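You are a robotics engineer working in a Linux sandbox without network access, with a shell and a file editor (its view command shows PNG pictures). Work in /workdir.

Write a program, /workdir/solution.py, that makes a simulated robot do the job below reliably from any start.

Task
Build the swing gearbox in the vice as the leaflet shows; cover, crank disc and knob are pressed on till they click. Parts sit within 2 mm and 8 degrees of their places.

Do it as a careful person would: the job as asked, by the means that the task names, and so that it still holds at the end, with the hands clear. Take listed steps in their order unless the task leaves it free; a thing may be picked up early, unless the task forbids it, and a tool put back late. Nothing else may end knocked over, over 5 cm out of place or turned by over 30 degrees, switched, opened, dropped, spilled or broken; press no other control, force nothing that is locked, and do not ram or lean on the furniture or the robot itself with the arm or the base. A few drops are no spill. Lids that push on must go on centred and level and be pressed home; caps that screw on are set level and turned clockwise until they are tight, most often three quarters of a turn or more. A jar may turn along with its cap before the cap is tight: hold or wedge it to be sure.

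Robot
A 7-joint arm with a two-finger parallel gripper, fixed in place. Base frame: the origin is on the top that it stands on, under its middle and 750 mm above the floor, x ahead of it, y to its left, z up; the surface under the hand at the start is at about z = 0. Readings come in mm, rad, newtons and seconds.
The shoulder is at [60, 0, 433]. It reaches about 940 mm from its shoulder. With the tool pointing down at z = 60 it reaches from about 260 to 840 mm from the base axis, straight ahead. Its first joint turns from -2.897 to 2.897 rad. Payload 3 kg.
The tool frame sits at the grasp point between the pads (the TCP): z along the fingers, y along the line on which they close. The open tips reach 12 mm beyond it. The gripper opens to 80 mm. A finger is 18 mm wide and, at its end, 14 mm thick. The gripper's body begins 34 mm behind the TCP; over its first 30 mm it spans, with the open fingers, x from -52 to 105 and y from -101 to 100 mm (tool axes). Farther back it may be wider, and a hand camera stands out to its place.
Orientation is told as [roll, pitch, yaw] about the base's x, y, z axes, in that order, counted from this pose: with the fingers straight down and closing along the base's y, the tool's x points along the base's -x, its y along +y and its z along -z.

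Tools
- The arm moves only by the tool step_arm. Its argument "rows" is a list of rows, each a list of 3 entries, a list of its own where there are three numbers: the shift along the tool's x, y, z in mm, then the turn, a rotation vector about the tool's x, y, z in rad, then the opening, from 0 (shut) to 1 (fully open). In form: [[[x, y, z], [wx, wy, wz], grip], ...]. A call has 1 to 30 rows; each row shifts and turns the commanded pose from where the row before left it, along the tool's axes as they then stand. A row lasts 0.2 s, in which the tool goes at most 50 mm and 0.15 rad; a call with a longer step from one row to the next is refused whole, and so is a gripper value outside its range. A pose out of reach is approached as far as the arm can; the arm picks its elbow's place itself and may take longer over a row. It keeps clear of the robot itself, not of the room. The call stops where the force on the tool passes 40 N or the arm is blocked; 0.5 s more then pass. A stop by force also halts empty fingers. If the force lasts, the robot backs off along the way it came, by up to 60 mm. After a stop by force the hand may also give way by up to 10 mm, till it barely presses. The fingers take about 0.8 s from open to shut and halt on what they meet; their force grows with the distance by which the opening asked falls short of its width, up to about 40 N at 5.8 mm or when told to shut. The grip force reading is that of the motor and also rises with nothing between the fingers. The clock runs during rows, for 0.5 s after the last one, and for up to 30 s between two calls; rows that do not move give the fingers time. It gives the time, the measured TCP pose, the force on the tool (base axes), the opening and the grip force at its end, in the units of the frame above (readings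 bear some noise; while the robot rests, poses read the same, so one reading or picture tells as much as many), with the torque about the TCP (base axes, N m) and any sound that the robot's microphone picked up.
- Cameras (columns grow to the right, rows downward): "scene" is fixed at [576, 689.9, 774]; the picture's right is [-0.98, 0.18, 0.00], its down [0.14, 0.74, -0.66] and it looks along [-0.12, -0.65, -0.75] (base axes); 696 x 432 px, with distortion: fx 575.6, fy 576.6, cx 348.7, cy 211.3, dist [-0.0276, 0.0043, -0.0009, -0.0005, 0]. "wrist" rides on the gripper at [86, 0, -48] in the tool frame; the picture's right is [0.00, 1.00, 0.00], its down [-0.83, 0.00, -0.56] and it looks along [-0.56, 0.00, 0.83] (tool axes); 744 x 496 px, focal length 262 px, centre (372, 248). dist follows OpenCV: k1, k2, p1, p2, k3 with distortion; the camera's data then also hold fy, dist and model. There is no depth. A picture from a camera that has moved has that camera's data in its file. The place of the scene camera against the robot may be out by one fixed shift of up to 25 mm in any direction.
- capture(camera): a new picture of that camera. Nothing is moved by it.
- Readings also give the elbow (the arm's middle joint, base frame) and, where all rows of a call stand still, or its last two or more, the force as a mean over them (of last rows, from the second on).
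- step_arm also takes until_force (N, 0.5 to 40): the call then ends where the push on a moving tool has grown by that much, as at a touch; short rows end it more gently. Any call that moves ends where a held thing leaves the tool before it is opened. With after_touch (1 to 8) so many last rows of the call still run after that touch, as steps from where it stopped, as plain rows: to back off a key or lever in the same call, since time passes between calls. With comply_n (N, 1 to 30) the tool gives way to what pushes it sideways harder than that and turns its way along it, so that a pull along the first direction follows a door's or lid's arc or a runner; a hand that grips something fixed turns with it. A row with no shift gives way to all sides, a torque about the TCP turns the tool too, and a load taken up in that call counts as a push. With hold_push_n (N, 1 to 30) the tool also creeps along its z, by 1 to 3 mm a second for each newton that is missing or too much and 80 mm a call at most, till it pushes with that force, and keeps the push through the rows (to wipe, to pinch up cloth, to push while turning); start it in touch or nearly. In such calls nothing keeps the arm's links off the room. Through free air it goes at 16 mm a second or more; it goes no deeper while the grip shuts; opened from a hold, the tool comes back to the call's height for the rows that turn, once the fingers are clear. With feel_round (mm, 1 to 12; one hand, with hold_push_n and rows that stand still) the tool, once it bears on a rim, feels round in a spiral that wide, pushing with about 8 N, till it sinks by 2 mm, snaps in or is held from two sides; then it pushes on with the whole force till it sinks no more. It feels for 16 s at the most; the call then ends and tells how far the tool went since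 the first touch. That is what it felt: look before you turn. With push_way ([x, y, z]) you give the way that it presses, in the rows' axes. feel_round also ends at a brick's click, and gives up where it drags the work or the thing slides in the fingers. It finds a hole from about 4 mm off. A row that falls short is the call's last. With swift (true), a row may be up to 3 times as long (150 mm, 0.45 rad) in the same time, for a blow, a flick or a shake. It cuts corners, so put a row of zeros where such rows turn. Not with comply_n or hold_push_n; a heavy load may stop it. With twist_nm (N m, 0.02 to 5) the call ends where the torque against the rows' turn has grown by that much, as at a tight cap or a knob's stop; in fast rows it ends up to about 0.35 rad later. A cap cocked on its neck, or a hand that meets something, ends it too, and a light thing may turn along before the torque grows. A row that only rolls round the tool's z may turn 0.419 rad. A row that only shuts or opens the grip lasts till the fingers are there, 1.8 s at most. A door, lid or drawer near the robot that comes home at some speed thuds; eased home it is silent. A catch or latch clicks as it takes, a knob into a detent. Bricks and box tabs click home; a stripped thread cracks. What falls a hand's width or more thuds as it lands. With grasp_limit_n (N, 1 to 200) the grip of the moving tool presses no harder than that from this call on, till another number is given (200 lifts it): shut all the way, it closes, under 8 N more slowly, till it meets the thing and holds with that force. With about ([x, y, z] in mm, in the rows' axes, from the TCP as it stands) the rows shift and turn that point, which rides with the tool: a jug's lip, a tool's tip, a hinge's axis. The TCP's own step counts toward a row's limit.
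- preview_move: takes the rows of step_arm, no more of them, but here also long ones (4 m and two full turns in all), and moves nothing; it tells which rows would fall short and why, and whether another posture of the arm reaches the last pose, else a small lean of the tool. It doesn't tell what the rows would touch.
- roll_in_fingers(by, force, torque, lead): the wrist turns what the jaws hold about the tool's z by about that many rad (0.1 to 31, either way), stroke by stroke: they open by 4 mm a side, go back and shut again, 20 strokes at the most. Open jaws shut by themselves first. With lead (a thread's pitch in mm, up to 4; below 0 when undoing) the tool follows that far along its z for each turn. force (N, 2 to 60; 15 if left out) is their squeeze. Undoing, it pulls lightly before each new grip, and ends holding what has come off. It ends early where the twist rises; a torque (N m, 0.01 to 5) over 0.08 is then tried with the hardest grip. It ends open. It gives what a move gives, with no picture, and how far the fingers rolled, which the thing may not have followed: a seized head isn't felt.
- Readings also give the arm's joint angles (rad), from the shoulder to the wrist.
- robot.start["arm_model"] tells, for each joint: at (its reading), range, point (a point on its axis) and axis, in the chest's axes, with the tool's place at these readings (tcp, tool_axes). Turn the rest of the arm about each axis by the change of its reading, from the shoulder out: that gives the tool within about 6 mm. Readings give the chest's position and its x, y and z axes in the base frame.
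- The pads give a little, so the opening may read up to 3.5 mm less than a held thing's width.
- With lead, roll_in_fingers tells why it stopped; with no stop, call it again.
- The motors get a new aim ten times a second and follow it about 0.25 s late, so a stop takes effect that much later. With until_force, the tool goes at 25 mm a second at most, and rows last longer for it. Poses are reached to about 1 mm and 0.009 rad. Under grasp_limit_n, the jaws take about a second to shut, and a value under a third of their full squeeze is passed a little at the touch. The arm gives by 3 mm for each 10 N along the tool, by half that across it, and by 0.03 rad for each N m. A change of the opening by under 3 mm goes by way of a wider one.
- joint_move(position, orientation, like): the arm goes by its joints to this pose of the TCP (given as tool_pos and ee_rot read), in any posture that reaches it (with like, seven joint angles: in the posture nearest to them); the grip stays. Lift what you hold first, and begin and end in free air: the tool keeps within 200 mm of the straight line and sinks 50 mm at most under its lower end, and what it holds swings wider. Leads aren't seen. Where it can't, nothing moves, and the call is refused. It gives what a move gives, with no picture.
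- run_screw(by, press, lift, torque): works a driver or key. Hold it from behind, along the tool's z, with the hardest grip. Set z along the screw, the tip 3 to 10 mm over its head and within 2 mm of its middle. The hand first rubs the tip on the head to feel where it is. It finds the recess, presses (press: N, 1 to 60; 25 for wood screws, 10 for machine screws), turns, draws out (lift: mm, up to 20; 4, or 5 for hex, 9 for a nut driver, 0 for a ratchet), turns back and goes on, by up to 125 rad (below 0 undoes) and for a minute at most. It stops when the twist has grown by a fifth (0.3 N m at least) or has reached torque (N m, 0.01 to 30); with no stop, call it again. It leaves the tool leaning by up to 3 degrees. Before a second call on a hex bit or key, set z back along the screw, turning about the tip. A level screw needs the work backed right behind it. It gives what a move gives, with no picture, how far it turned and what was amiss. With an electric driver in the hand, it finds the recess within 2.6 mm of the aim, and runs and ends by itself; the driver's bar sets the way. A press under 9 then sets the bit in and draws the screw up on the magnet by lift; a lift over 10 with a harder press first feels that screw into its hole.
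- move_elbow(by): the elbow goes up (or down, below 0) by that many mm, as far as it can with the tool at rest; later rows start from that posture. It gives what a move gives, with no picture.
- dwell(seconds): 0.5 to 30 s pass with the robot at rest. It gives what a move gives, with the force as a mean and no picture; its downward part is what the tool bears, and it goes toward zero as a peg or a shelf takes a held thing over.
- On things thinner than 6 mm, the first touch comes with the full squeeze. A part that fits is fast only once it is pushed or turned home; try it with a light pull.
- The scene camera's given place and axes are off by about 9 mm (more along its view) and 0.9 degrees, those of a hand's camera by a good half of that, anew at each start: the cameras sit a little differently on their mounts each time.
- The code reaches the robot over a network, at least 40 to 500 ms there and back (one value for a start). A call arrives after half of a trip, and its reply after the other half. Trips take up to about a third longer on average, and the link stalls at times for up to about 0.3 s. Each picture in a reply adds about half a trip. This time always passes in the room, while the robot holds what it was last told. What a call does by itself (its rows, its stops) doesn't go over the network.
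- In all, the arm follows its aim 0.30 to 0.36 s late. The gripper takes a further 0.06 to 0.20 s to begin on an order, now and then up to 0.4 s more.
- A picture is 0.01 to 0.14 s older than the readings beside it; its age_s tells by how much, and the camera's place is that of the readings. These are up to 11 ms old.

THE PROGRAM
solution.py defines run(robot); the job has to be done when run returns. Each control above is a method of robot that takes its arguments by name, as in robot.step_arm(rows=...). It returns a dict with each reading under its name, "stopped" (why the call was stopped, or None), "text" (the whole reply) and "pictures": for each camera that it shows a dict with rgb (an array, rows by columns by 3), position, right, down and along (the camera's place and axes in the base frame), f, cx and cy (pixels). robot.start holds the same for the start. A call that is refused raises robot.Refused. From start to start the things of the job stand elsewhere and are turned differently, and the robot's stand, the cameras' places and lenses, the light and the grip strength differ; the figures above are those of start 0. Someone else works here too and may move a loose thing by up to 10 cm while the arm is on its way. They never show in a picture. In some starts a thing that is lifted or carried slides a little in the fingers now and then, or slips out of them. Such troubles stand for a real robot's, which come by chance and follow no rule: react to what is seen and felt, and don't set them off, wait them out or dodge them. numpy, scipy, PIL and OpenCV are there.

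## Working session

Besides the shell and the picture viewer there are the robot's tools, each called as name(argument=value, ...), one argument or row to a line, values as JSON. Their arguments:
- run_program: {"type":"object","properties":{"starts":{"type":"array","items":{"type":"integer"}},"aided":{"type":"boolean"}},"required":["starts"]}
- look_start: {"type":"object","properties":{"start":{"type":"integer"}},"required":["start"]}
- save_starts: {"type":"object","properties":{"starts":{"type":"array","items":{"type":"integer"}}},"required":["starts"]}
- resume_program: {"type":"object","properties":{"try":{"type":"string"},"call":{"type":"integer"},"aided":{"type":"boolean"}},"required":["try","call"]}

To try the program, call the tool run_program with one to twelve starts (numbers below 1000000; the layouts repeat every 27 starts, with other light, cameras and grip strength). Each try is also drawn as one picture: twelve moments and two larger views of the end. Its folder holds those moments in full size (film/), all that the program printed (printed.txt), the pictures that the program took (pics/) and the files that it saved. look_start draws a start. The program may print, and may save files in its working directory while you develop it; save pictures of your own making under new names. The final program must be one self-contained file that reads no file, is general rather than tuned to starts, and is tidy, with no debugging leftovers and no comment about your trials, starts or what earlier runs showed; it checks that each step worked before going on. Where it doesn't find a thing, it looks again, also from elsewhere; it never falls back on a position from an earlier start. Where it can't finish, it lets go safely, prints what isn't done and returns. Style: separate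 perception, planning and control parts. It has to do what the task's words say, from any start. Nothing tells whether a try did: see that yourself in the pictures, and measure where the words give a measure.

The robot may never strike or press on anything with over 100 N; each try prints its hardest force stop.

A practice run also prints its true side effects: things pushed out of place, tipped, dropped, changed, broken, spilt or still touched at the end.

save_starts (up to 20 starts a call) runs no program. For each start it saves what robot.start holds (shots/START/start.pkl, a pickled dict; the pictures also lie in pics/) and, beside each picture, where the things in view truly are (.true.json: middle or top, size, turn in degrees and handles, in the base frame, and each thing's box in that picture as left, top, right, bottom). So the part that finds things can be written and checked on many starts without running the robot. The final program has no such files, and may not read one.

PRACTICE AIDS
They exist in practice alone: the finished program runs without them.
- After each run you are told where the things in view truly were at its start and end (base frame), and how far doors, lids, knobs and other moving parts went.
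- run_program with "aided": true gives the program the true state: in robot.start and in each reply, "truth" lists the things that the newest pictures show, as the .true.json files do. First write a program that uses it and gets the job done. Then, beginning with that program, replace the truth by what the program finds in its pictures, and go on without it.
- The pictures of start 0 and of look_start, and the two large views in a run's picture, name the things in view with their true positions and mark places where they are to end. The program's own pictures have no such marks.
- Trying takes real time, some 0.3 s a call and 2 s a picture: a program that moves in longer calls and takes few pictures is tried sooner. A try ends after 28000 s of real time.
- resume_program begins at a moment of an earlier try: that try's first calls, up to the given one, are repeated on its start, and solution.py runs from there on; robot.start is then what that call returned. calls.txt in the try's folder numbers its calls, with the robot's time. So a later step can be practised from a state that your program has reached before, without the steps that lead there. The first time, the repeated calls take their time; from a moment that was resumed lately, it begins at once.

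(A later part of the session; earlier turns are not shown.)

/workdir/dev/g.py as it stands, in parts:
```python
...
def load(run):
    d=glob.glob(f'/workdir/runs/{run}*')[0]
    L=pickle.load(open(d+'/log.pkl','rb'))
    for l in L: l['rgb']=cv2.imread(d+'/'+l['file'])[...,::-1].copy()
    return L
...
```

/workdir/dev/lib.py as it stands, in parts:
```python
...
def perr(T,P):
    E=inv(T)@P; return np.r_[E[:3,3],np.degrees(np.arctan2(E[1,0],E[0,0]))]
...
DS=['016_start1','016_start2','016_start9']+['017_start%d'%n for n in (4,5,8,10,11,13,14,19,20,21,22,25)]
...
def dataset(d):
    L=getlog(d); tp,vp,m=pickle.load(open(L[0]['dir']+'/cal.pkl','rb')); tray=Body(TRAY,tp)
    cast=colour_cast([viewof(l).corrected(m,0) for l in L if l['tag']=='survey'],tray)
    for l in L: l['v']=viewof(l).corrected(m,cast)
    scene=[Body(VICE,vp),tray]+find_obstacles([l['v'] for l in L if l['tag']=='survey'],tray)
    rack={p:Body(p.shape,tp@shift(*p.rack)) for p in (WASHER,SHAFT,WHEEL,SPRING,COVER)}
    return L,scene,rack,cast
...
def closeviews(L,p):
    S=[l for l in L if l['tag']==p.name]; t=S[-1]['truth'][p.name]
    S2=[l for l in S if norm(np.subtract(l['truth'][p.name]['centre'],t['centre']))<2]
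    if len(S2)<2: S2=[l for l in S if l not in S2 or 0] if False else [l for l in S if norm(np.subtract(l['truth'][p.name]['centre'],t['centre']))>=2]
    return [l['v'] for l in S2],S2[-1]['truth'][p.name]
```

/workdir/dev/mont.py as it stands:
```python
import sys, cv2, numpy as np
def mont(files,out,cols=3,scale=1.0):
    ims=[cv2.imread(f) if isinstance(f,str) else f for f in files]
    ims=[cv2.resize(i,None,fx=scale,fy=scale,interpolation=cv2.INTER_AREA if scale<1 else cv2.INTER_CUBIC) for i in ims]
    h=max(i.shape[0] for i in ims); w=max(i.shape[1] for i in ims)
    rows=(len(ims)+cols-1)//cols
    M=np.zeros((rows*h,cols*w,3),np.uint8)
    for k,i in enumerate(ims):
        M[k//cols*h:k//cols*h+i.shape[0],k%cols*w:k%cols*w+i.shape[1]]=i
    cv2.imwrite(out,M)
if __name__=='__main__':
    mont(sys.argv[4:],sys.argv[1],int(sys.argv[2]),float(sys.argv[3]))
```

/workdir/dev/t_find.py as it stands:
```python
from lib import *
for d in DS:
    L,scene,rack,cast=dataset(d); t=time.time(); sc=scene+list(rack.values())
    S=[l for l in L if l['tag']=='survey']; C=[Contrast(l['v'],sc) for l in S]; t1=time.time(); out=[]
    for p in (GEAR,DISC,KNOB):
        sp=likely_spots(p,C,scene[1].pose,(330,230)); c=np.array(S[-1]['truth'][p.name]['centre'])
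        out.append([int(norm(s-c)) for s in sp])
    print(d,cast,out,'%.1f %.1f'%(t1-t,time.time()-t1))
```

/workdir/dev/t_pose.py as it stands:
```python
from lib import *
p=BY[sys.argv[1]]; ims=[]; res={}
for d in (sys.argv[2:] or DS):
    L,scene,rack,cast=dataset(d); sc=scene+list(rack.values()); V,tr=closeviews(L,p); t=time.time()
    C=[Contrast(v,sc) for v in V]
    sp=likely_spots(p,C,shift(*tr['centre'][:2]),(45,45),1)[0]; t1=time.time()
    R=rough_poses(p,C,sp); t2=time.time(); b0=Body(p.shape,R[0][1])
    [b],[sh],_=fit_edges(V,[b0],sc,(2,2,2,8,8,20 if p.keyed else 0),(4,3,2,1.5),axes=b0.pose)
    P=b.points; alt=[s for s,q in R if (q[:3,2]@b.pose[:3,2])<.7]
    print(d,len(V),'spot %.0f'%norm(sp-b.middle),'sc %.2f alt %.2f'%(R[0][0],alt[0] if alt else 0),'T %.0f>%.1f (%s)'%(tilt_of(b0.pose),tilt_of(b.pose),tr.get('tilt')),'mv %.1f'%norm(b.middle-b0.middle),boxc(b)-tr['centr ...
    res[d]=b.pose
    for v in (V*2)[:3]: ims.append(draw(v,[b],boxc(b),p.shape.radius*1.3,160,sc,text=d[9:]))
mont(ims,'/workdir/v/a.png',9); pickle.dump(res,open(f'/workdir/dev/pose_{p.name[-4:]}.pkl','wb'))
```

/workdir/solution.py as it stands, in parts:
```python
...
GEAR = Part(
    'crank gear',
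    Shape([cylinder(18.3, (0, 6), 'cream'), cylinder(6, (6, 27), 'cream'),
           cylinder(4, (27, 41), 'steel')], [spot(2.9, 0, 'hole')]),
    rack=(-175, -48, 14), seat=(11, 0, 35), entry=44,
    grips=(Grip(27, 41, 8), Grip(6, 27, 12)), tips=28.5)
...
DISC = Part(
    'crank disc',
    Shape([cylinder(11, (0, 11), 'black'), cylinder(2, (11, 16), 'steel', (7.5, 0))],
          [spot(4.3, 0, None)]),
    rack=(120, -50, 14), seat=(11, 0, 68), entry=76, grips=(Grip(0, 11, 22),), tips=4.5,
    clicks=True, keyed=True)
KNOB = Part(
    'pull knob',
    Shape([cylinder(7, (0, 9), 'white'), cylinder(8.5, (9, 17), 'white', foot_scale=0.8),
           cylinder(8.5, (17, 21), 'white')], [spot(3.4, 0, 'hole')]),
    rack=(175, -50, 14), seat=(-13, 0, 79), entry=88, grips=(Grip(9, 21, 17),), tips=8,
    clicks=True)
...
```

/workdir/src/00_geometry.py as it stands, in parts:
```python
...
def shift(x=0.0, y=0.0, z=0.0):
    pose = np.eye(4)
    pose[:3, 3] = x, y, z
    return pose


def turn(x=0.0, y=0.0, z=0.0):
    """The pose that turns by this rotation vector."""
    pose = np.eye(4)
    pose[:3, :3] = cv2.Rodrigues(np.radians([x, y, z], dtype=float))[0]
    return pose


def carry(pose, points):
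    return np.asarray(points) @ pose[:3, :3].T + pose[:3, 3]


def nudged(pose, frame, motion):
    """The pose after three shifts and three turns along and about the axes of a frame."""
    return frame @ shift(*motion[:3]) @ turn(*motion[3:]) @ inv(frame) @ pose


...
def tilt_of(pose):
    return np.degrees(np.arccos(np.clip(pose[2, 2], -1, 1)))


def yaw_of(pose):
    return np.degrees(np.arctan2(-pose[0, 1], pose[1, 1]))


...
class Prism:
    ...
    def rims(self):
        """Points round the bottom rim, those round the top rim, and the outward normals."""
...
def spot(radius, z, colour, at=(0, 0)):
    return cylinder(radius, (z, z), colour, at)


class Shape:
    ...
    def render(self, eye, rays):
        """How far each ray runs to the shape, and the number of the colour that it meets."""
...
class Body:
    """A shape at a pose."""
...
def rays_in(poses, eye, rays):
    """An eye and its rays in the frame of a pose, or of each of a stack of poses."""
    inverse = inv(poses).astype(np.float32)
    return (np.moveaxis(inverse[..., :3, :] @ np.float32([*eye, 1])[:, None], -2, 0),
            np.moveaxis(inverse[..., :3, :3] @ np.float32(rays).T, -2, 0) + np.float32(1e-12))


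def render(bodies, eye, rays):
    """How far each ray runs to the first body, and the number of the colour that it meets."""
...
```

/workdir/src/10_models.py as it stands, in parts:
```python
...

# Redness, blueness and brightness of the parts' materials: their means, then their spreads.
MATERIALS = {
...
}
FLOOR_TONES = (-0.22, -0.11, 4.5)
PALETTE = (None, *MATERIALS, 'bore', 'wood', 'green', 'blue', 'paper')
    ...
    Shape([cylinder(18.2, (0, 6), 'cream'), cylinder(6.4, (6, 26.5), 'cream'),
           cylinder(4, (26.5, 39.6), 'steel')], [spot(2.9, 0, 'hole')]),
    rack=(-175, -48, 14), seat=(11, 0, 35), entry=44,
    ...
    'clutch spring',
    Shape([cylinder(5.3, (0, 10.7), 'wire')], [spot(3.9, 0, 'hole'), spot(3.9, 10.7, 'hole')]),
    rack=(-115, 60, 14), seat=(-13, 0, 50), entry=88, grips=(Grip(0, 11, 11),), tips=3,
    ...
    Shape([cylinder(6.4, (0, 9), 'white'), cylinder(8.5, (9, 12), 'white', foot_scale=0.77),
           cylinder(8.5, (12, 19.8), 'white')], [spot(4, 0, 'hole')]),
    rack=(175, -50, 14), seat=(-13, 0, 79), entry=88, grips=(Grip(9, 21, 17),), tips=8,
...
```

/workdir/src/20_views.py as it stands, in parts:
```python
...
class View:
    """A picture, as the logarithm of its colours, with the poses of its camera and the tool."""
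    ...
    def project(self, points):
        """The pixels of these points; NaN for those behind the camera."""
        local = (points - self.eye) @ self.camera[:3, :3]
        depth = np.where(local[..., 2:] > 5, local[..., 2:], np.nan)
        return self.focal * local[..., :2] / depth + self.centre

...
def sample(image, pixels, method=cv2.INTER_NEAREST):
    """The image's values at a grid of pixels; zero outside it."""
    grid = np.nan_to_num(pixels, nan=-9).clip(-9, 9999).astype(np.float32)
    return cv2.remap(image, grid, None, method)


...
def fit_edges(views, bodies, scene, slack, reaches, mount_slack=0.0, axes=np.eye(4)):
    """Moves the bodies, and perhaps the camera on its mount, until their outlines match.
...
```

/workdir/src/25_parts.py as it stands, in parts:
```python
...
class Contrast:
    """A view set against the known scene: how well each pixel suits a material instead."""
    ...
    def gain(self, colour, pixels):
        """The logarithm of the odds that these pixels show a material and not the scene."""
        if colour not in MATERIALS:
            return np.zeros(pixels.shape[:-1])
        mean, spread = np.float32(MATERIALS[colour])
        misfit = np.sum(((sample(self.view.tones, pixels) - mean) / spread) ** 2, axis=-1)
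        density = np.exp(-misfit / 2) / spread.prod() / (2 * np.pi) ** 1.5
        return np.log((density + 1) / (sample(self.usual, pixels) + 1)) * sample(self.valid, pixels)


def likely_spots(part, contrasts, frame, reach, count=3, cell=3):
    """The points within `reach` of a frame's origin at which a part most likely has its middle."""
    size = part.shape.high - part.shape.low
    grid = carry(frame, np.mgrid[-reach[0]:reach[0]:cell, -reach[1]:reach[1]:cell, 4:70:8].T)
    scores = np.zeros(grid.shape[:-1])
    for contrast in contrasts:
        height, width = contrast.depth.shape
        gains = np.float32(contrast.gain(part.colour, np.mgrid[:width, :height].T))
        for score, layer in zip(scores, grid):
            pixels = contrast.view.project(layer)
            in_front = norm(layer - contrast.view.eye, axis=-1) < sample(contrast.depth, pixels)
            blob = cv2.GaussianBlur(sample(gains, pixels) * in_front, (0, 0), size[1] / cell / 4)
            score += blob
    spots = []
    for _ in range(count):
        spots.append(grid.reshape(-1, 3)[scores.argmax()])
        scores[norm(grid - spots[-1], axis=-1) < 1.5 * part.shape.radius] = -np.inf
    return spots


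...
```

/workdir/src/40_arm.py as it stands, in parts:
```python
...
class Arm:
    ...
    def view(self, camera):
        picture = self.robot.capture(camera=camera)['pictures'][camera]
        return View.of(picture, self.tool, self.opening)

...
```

View /workdir/v/a.png

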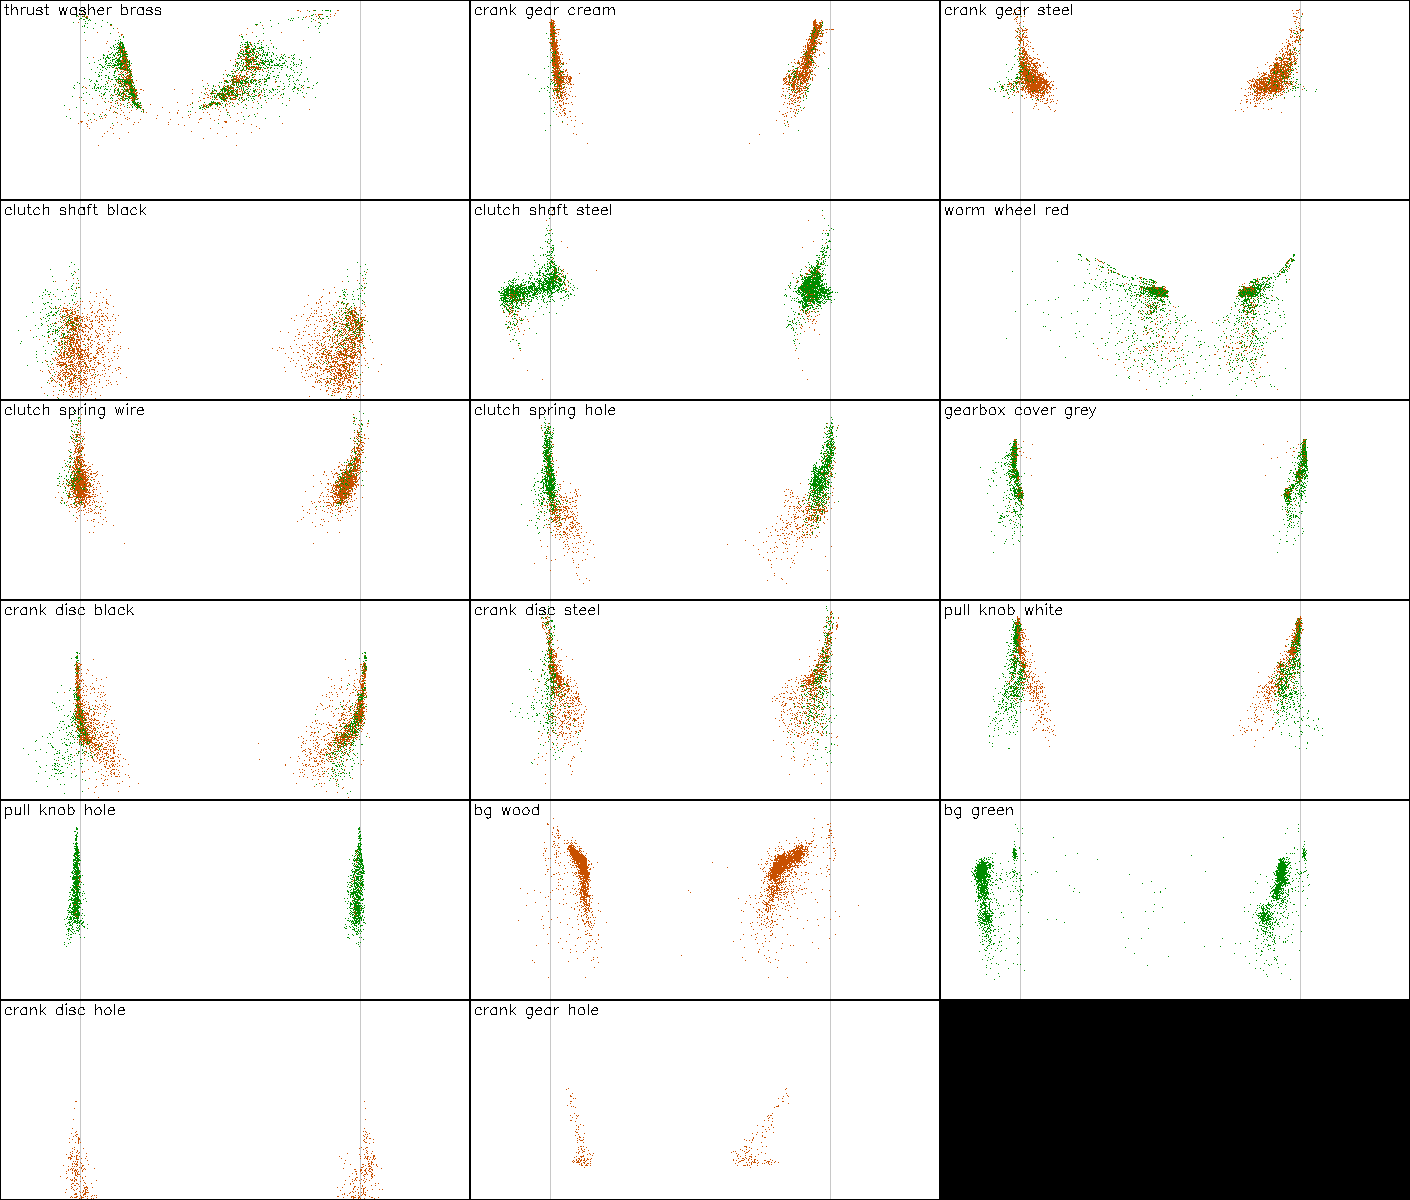

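```bash
cd /workdir && python - <<'E'
p='/workdir/src/10_models.py'; s=open(p).read()
i=s.index("# Redness, blueness"); j=s.index("FLOOR_TONES")
s=s[:i]+'''# How the parts' materials look in the shade and in full light: redness, blueness and
# brightness (see View.tones), and the spread of the first two.
MATERIALS = {
    'black': ((0.05, -0.15, 2.8, 0.11), (-0.02, 0.04, 4.6, 0.02)),
    'white': ((0.0, -0.15, 3.8, 0.08), (-0.01, 0.0, 5.45, 0.02)),
    'cream': ((0.08, -0.22, 4.0, 0.05), (0.01, -0.06, 5.4, 0.02)),
    'steel': ((0.03, -0.15, 4.0, 0.08), (0.0, -0.02, 5.3, 0.03)),
    'grey': ((-0.02, -0.07, 3.9, 0.04), (-0.03, 0.03, 5.1, 0.02)),
    'brass': ((0.32, -0.85, 3.9, 0.12), (0.2, -0.52, 5.3, 0.1)),
    'red': ((0.85, -0.35, 3.0, 0.13), (0.65, -0.2, 4.7, 0.11)),
    'yellow': ((0.3, -0.85, 4.2, 0.15), (0.1, -0.45, 5.2, 0.15)),
    'hole': ((0.0, -0.05, 2.2, 0.1), (0.0, 0.0, 3.0, 0.06)),
    'hollow': ((0.0, -0.08, 3.4, 0.06), (-0.02, -0.03, 4.6, 0.03)),
}
'''+s[j:]
s=s.replace("'wire')], [spot(3.9, 0, 'hole'), spot(3.9, 10.7, 'hole')]","'steel')], [spot(3.9, 0, 'hollow'), spot(3.9, 10.7, 'hollow')]").replace("spot(4, 0, 'hole')","spot(4, 0, 'hollow')").replace("spot(2.9, 0, 'hole')","spot(2.9, 0, 'bore')")
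open(p,'w').write(s)
p='/workdir/src/25_parts.py'; s=open(p).read()
i=s.index("        mean, spread = np.float32"); j=s.index("        return np.log((density")
s=s[:i]+'''        shaded, lit = np.float32(MATERIALS[colour])
        tones, span = sample(self.view.tones, pixels), lit[2] - shaded[2]
        look = shaded + np.clip((tones[..., 2:] - shaded[2]) / span, 0, 1) * (lit - shaded)
        error, variance = (tones - look[..., :3]) ** 2, look[..., 3] ** 2
        misfit = (error[..., 0] + error[..., 1]) / variance + error[..., 2] / 0.2 ** 2
        density = np.exp(-misfit / 2) / (2 * np.pi * variance * (span + 0.5))
'''+s[j:]
open(p,'w').write(s)
E
cd dev; for p in 'crank gear' 'crank disc' 'pull knob'; do python t_pose.py "$p" | sed 's/ z \[.*\] \[[^]]*\]//'; done; python t_find.py
```

```text
016_start1 4 spot 5 sc 0.83 alt 0.60 T 1>0.8 (0) mv 0.8 [-0.23  0.23 -1.13]  sh 0.65 0.3 0.3 0.1
016_start2 4 spot 4 sc 0.71 alt 0.59 T 31>36.7 (37) mv 1.0 [-0.07 -0.5  -0.9 ]  sh 0.62 0.3 0.3 0.1
016_start9 4 spot 6 sc 0.76 alt 0.58 T 16>15.3 (17) mv 1.5 [-0.31  0.16 -0.32]  sh 0.64 0.4 0.3 0.1
017_start4 4 spot 11 sc 0.67 alt 0.57 T 21>25.2 (25) mv 1.0 [-0.43  0.42 -0.87]  sh 0.59 0.3 0.4 0.1
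017_start5 4 spot 5 sc 0.81 alt 0.62 T 1>0.8 (0) mv 1.2 [-0.33  0.75 -0.54]  sh 0.52 0.5 0.4 0.1
017_start8 4 spot 6 sc 0.77 alt 0.58 T 1>1.3 (0) mv 1.9 [-0.33 -0.01 -1.18]  sh 0.67 0.3 0.3 0.1
017_start10 4 spot 6 sc 0.63 alt 0.47 T 37>37.7 (38) mv 0.5 [-0.27  0.37 -0.03]  sh 0.63 0.4 0.3 0.1
017_start11 3 spot 5 sc 0.66 alt 0.38 T 1>0.4 (0) mv 0.7 [ 0.31  0.31 -1.31]  sh 0.64 0.3 0.3 0.1
017_start13 4 spot 5 sc 0.56 alt 0.39 T 0>0.7 (0) mv 1.3 [-0.2  -0.02 -1.21]  sh 0.68 0.5 0.3 0.1
017_start14 4 spot 4 sc 0.83 alt 0.54 T 1>0.4 (0) mv 0.9 [-0.1  -0.26 -1.64]  sh 0.74 0.3 0.3 0.1
017_start19 4 spot 4 sc 0.66 alt 0.36 T 1>0.6 (0) mv 1.1 [-0.2  -0.49 -1.55]  sh 0.64 0.3 0.4 0.1
017_start20 3 spot 6 sc 0.79 alt 0.48 T 1>1.6 (0) mv 2.2 [ 0.02 -0.3  -0.43]  sh 0.62 0.3 0.3 0.1
017_start21 4 spot 3 sc 0.66 alt 0.44 T 1>1.3 (0) mv 0.5 [-0.38 -0.55 -0.63]  sh 0.51 0.4 0.2 0.1
017_start22 4 spot 5 sc 0.60 alt 0.34 T 1>1.1 (0) mv 0.4 [ 0.33  0.54 -0.99]  sh 0.55 0.4 0.3 0.1
017_start25 4 spot 7 sc 0.43 alt 0.23 T 114>111.5 (112) mv 2.1 [ 0.05  0.14 -0.09]  sh 0.60 0.3 0.3 0.1
016_start1 4 spot 4 sc 0.95 alt 0.85 T 20>20.4 (21) mv 0.5 [-0.21  0.16  0.43] yaw -145 -140.0 sh 0.84 0.3 0.4 0.1
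016_start2 3 spot 3 sc 1.00 alt 0.74 T 3>1.6 (0) mv 0.7 [ 0.5  -0.39 -0.13] yaw 168 170.0 sh 0.85 0.2 0.3 0.1
016_start9 4 spot 2 sc 0.95 alt 0.89 T 55>53.1 (55) mv 0.7 [0.11 0.35 0.96] yaw 172 -162.0 sh 0.88 0.4 0.3 0.1
017_start4 4 spot 2 sc 0.90 alt 0.84 T 0>2.5 (0) mv 0.4 [-0.15  0.04 -0.13] yaw -71 -68.0 sh 0.84 0.4 0.2 0.1
017_start5 3 spot 5 sc 1.04 alt 0.90 T 158>162.4 (162) mv 0.7 [0.38 0.15 0.16] yaw -167 50.0 sh 0.76 0.2 0.2 0.1
017_start8 4 spot 5 sc 0.92 alt 0.77 T 19>14.0 (15) mv 0.3 [-0.37 -0.24  0.77] yaw -95 -96.0 sh 0.83 0.3 0.3 0.1
017_start10 4 spot 4 sc 0.87 alt 0.58 T 8>0.8 (0) mv 1.0 [-0.46  0.34  0.45] yaw -1 0.0 sh 0.88 0.3 0.3 0.1
017_start11 4 spot 4 sc 1.10 alt 0.86 T 166>165.8 (162) mv 0.3 [-0.45  0.27 -0.14] yaw 34 141.0 sh 0.71 0.3 0.3 0.1
017_start13 4 spot 5 sc 0.73 alt 0.65 T 14>19.2 (19) mv 1.4 [-0.55 -0.22  0.41] yaw 139 144.0 sh 0.85 0.3 0.3 0.1
017_start14 4 spot 2 sc 1.15 alt 0.86 T 0>0.6 (0) mv 1.6 [-0.15 -0.29  0.09] yaw 176 176.0 sh 0.90 0.4 0.2 0.1
017_start19 4 spot 1 sc 0.90 alt 0.65 T 8>0.7 (0) mv 0.8 [-0.22 -0.1  -0.3 ] yaw 17 20.0 sh 0.74 0.3 0.2 0.1
017_start20 4 spot 3 sc 0.90 alt 0.78 T 0>1.1 (0) mv 0.5 [0.04 0.01 1.07] yaw 179 177.0 sh 0.83 0.3 0.3 0.1
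017_start21 4 spot 2 sc 0.79 alt 0.57 T 2>2.7 (0) mv 0.7 [ 0.34 -0.49  0.35] yaw 162 158.0 sh 0.85 0.3 0.3 0.1
017_start22 4 spot 1 sc 0.93 alt 0.68 T 0>0.2 (0) mv 1.3 [-0.2   0.03 -0.15] yaw 92 93.0 sh 0.74 0.3 0.2 0.1
017_start25 4 spot 4 sc 0.95 alt 0.92 T 19>1.0 (0) mv 1.0 [-0.69 -0.08 -0.34] yaw -21 -22.0 sh 0.84 0.3 0.3 0.1
016_start1 4 spot 2 sc 1.29 alt 1.01 T 180>179.2 (180) mv 0.6 [-0.27  0.48  0.65]  sh 0.79 0.3 0.2 0.1
016_start2 3 spot 2 sc 0.90 alt 0.73 T 175>179.6 (180) mv 1.0 [-0.33 -0.14  0.27]  sh 0.79 0.3 0.1 0.1
016_start9 4 spot 8 sc 0.96 alt 0.71 T 11>0.6 (0) mv 0.7 [-0.27 -0.51 -0.46]  sh 0.83 0.3 0.2 0.1
017_start4 4 spot 9 sc 1.01 alt 0.84 T 11>0.5 (0) mv 1.6 [-0.27  0.08 -1.28]  sh 0.84 0.3 0.3 0.1
017_start5 4 spot 8 sc 0.99 alt 0.78 T 5>0.1 (0) mv 0.5 [-0.42  0.1  -0.29]  sh 0.78 0.3 0.2 0.1
017_start8 4 spot 2 sc 1.10 alt 0.85 T 180>179.3 (180) mv 0.5 [-0.01  0.3   0.77]  sh 0.76 0.3 0.2 0.1
017_start10 4 spot 0 sc 1.25 alt 0.96 T 0>0.9 (0) mv 0.5 [-0.28  0.28 -0.6 ]  sh 0.85 0.6 0.1 0.1
017_start11 3 spot 4 sc 0.96 alt 0.71 T 8>0.2 (0) mv 0.7 [ 0.11  0.93 -1.06]  sh 0.92 0.2 0.1 0.1
017_start13 4 spot 9 sc 0.77 alt 0.61 T 8>0.7 (0) mv 1.5 [-0.52 -0.05 -0.84]  sh 0.89 0.3 0.3 0.1
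017_start14 4 spot 4 sc 1.01 alt 0.70 T 3>0.5 (0) mv 0.5 [-0.07 -0.41 -1.11]  sh 0.87 0.3 0.2 0.1
017_start19 3 spot 1 sc 1.15 alt 0.93 T 2>0.2 (0) mv 0.8 [-0.12 -0.27 -1.09]  sh 0.73 0.2 0.1 0.1
017_start20 4 spot 1 sc 1.10 alt 0.87 T 3>0.5 (0) mv 0.5 [ 0.85 -0.53  0.07]  sh 0.86 0.3 0.2 0.1
017_start21 3 spot 8 sc 1.08 alt 0.74 T 0>0.7 (0) mv 0.5 [-0.28 -0.39 -0.49]  sh 0.89 0.2 0.2 0.1
017_start22 3 spot 1 sc 0.87 alt 0.64 T 8>0.5 (0) mv 0.8 [ 0.5   0.09 -0.89]  sh 0.79 0.2 0.1 0.1
017_start25 4 spot 4 sc 0.84 alt 0.63 T 180>179.0 (180) mv 0.9 [-0.13  0.19  0.1 ]  sh 0.76 0.3 0.2 0.1
016_start1 [-0.07 -0.06 -0.03] [[16, 360, 408], [2, 146, 204], [1, 146, 379]] 0.3 0.7
016_start2 [-0.03 -0.07 -0.08] [[15, 319, 61], [4, 245, 18], [9, 269, 287]] 0.3 0.7
016_start9 [0.02 0.02 0.01] [[12, 178, 181], [4, 272, 155], [9, 224, 236]] 0.3 0.7
017_start4 [0.04 0.02 0.  ] [[22, 291, 295], [3, 232, 114], [9, 11, 244]] 0.3 0.7
017_start5 [-0.03 -0.    0.03] [[17, 386, 384], [3, 19, 114], [123, 2, 136]] 0.3 0.7
017_start8 [-0.    0.01  0.06] [[16, 325, 302], [6, 79, 304], [2, 214, 270]] 0.3 0.7
017_start10 [0.04 0.03 0.01] [[13, 519, 539], [4, 18, 114], [10, 11, 337]] 0.3 0.7
017_start11 [0.16 0.12 0.12] [[16, 55, 252], [2, 19, 253], [4, 16, 218]] 0.3 0.7
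017_start13 [0.07 0.12 0.16] [[16, 304, 280], [2, 152, 176], [2, 88, 88]] 0.4 0.7
017_start14 [ 0.02 -0.03 -0.04] [[16, 375, 333], [4, 17, 369], [4, 214, 223]] 0.3 0.7
017_start19 [0.28 0.34 0.32] [[17, 362, 370], [5, 17, 287], [8, 268, 275]] 0.3 0.7
017_start20 [0.18 0.23 0.26] [[16, 482, 512], [3, 228, 89], [3, 108, 95]] 0.3 0.7
017_start21 [ 0.05 -0.    0.  ] [[13, 220, 293], [4, 18, 412], [285, 3, 407]] 0.3 0.7
017_start22 [0.19 0.14 0.08] [[13, 269, 40], [3, 320, 303], [1, 78, 324]] 0.4 0.7
017_start25 [0.1  0.06 0.04] [[7, 430, 161], [1, 146, 150], [2, 156, 155]] 0.5 0.6
```

```bash
cd /workdir && python - <<'E'
p='/workdir/src/25_parts.py'; s=open(p).read()
i=s.index("def likely_spots")
s=s[:i]+'''def likely_spots(part, contrasts, frame, reach, count):
    """The points within `reach` of a frame's origin at which a part most likely has its middle."""
    cell, shape = 3, part.shape
    grid = carry(frame, np.mgrid[-reach[0]:reach[0]:cell, -reach[1]:reach[1]:cell, 4:80:8].T)
    scores = np.zeros(grid.shape[:-1])
    for contrast in contrasts:
        height, width = contrast.depth.shape
        gains = np.float32(contrast.gain(part.colour, np.mgrid[:width, :height].T))
        for score, layer in zip(scores, grid):
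            pixels = contrast.view.project(layer)
            in_front = norm(layer - contrast.view.eye, axis=-1) < sample(contrast.depth, pixels)
            score += gaussian_filter(sample(gains, pixels) * in_front, shape.high[1] / cell / 2)
    spots = []
    for _ in range(count):
        spots.append(grid.reshape(-1, 3)[scores.argmax()])
        scores[norm(grid - spots[-1], axis=-1) < 15 + shape.radius] = -np.inf
    return spots


class Evidence:
    """What the views show round a point, ready to score poses of a shape there."""

    def __init__(self, shape, contrasts, centre, slack=8.0):
        self.shape, self.bundles = shape, []
        reach, spacing = shape.radius + slack, np.sqrt(shape.radius * shape.high[1]) / 8
        disc = np.mgrid[-reach:reach:spacing, -reach:reach:spacing].T.reshape(-1, 2)
        disc = disc[norm(disc, axis=1) <= reach]
        for contrast in contrasts:
            eye = contrast.view.eye
            points = centre + disc @ np.linalg.svd([centre - eye])[2][1:]
            pixels = contrast.view.project(points[None])
            if sample(contrast.valid, pixels).any():
                gains = np.vstack([contrast.gain(colour, pixels) for colour in PALETTE])
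                rays = (points - eye) / norm(points - eye, axis=1, keepdims=True)
                self.bundles.append((eye, rays, sample(contrast.depth, pixels) + 1, gains))

    def gains(self, poses):
        """For each pose, what each line of sight gains if the shape is there."""
        gains = [np.zeros((len(poses), 1))]
        for eye, rays, limit, table in self.bundles:
            depth, colour = self.shape.render(*rays_in(poses, eye, rays))
            gains.append(table[colour, np.arange(len(rays))] * (depth < limit))
        return np.hstack(gains)

    def scores(self, poses):
        """About 1 for the true pose, less for others and for any that sinks into the table."""
        sunk = -np.min(poses[:, 2, :3] @ self.shape.points.T + poses[:, 2, 3:], axis=1)
        return self.gains(poses).sum(1) / (250 * len(self.bundles) + 1) - 0.03 * (sunk - 1).clip(0)

    def climb(self, pose, steps=(4, 2)):
        """The score and the pose at the end of a walk uphill, in steps of these sizes."""
        middle = shift(*self.shape.middle)
        for step in steps:
            sizes = np.diag([step] * 3 + [np.degrees(1.5 * step / self.shape.radius)] * 3)
            moves = np.array([nudged(np.eye(4), middle, m) for m in ([0] * 6, *sizes, *-sizes)])
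            for _ in range(8):
                scores = self.scores(pose @ moves)
                pose = pose @ moves[scores.argmax()]
                if not scores.argmax():
                    break
        return scores.max(), pose


def credit(body, contrasts, share):
    """Above zero if the colours, and this share of its outline, speak for a body being there."""
    gains = Evidence(body.shape, contrasts, body.middle, 0).gains(body.pose[None])
    return gains.sum() / (np.count_nonzero(gains) + 5) + 6 * (share - 0.55)


def refined(part, pose, contrasts, scene, upright=False):
    """The credit and the exact pose of a part that is near this pose."""
    spin = 10 * part.keyed
    slack = (2, 2, 0, 0, 0, spin) if upright else (2, 2, 2, 8, 8, spin)
    [body], [share], _ = fit_edges([contrast.view for contrast in contrasts],
                                   [Body(part.shape, pose)], scene, slack, (4, 3, 2, 1.5), axes=pose)
    return credit(body, contrasts, share), body.pose


def stood_up(part, pose, scene):
    """The pose made level and set on what is under it; None if it is far from that."""
    eye = pose[:3, 3] + (0, 0, 400)
    rim = part.shape.solids[0].rims[0]
    rays = carry(pose, np.vstack([rim, 0.8 * rim, 0.6 * rim, 0.4 * rim])) - eye
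    gaps = pose[2, 3] - (eye[2] + rays[:, 2] * render(scene, eye, rays)[0])
    gap = gaps[abs(gaps).argmin()]
    if tilt_of(pose) > 5 or abs(gap) > 2.5:
        return None
    return shift(*pose[:3, 3]) @ shift(z=-gap) @ turn(z=yaw_of(pose))


def find_part(part, views, scene, frame, reach, spots=1):
    """The pose of a part within `reach` of a frame's origin; None if the views don't show it."""
    def alike(first, second):
        turned = abs(first - second)[:3, 0 if part.keyed else 2:3].max()
        return turned < 0.4 and abs(first - second).max() < 6

    contrasts = [Contrast(view, scene) for view in views]
    spins = range(0, 360, 60 if part.keyed else 360)
    turns = [turn(y=tilt) @ turn(z=spin) for tilt in (0, 180) for spin in spins]
    turns += [turn(z=way) @ turn(y=tilt) @ turn(z=spin) for way in range(0, 360, 60)
              for tilt in (45, 90, 135) for spin in spins[::3]]
    guesses = []
    for centre in likely_spots(part, contrasts, frame, reach, spots):
        evidence = Evidence(part.shape, contrasts, centre)
        guesses += [evidence.climb(shift(*centre) @ t @ shift(*-part.shape.middle)) for t in turns]
    shortlist = []
    for score, pose in sorted(guesses, key=lambda guess: -guess[0]):
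        if len(shortlist) < 6 and not any(alike(pose, other) for *_, other in shortlist):
            shortlist.append((score, *refined(part, pose, contrasts, scene)))
    _, belief, pose = max(shortlist, key=lambda entry: 4 * entry[0] + entry[1])
    if belief < 0:
        return None
    if part.reversible and tilt_of(pose) > 90:
        pose = pose @ shift(z=part.shape.high[2]) @ turn(x=180)
    level = stood_up(part, pose, scene)
    return pose if level is None else refined(part, level, contrasts, scene, upright=True)[1]


'''
open(p,'w').write(s)
E
cd dev; cat > t_find.py <<'E'
from lib import *
TR=pickle.load(open('true.pkl','rb'))
def err(p,P,T):
    if P is None: return 'NONE'
    m=p.shape.middle; a=np.degrees(np.arccos(min(1,P[:3,2]@T[:3,2])))
    return '%.1f/%.0f'%(norm(carry(P,m)-carry(T,m)),a)+('/%.0f'%perr(T,P)[3] if p.keyed else '')
for d in DS[int(sys.argv[1])::2]:
    L,scene,rack,cast=dataset(d); t=time.time(); sc=scene+list(rack.values()); S=[l['v'] for l in L if l['tag']=='survey']; o=[]; o2=[]; o3=[]
    for p in (GEAR,DISC,KNOB):
        P=find_part(p,S,sc,scene[1].pose,(330,230),3); o.append(err(p,P,TR[d,p.name]))
        V,tr=closeviews(L,p); o2.append(err(p,find_part(p,V[:3],sc,shift(*tr['centre'][:2]),(110,110)),TR[d,p.name]))
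        if P is not None: sc=sc+[Body(p.shape,P)]
    t=time.time()-t
    for p,b in rack.items():
        s2=[x for x in sc if x is not b]; C=[Contrast(v,s2) for v in S]
        o3.append('%.1f|%.1f'%(refined(p,b.pose,C,s2,True)[0],refined(p,scene[1].pose@shift(120,-50,14),C,s2,True)[0]))
    print(d[9:],*o,'  close',*o2,'  rack',*o3,'%.0fs'%t)
E
export OMP_NUM_THREADS=1 OPENBLAS_NUM_THREADS=1; python t_find.py 0 & python t_find.py 1; wait
```

```text
2 0.7/1 0.3/0/-30 0.6/0   close 0.3/1 0.0/0/-1 0.2/0   rack 3.2|-4.5 1.2|-6.0 1.7|-7.4 2.9|-4.7 3.3|-8.4 10s
4 0.5/1 0.3/0/2 0.3/0   close 0.6/1 0.1/0/0 0.1/0   rack 2.9|-4.3 1.6|-5.9 1.9|-7.3 2.7|-5.0 3.0|-8.4 11s
8 0.1/0 0.2/1/1 0.3/1   close 0.1/0 0.1/3/-4 0.1/1   rack 2.6|-4.2 1.8|-5.6 1.6|-7.3 2.7|-5.0 2.9|-8.3 11s
11 0.1/0 0.2/3/-8 0.3/0   close 0.0/0 0.1/3/-81 0.0/0   rack 3.0|-4.1 2.1|-5.9 1.8|-7.3 2.8|-4.2 3.3|-8.4 11s
14 0.5/0 0.2/0/-4 0.3/0   close 0.1/0 0.0/0/0 0.1/0   rack 3.1|-3.9 2.1|-5.9 1.4|-7.3 2.8|-4.4 2.8|-8.4 10s
20 0.1/0 0.2/0/1 25.4/0   close 0.1/0 0.1/0/1 0.0/0   rack 3.0|-4.1 1.9|-6.0 2.1|-7.4 2.5|-4.5 3.2|-8.5 11s
22 0.3/0 0.2/0/0 0.1/0   close 0.0/0 0.1/0/-0 0.0/0   rack 3.1|-3.7 1.7|-5.0 2.1|-6.6 3.0|-4.1 3.0|-8.0 10s
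1 0.5/0 0.2/2/-2 0.5/1   close 0.1/0 0.1/1/-0 0.1/1   rack 3.0|-4.5 1.7|-6.0 2.0|-7.4 3.1|-5.0 3.0|-8.5 10s
9 0.7/2 0.6/176/-156 7.5/8   close 0.1/0 0.1/0/0 0.1/0   rack 2.9|-4.3 1.8|-5.9 2.0|-7.4 3.0|-4.6 3.0|-8.5 11s
5 0.5/0 0.8/3/75 0.1/0   close 0.2/0 0.1/1/-2 0.2/0   rack 2.4|-4.0 1.4|-5.8 2.0|-7.3 1.9|-4.4 2.5|-8.4 10s
10 0.3/1 0.4/0/-3 0.2/6   close 0.2/0 0.1/0/0 0.0/0   rack 2.9|-4.4 1.5|-5.9 1.9|-7.3 2.5|-4.5 3.1|-8.3 11s
13 0.2/0 0.5/2/-0 0.0/0   close 0.0/0 0.1/0/-1 0.0/0   rack 3.0|-4.5 1.9|-6.0 1.7|-7.3 2.6|-4.5 3.0|-8.4 11s
19 0.4/0 0.4/0/-1 0.3/0   close 0.1/0 0.2/0/-2 0.0/0   rack 2.6|-4.3 1.3|-5.9 1.9|-7.5 2.6|-4.8 2.8|-8.4 10s
21 0.2/0 0.3/0/1 0.1/0   close 0.3/0 0.1/0/0 0.0/0   rack 3.0|-4.4 1.3|-5.7 1.9|-7.4 2.4|-4.5 3.1|-8.5 9s
25 1.2/3 0.2/0/1 0.1/1   close 0.6/1 0.0/0/1 0.0/1   rack 3.2|-4.5 1.4|-5.9 1.9|-7.4 2.6|-4.9 3.3|-8.4 9s
```

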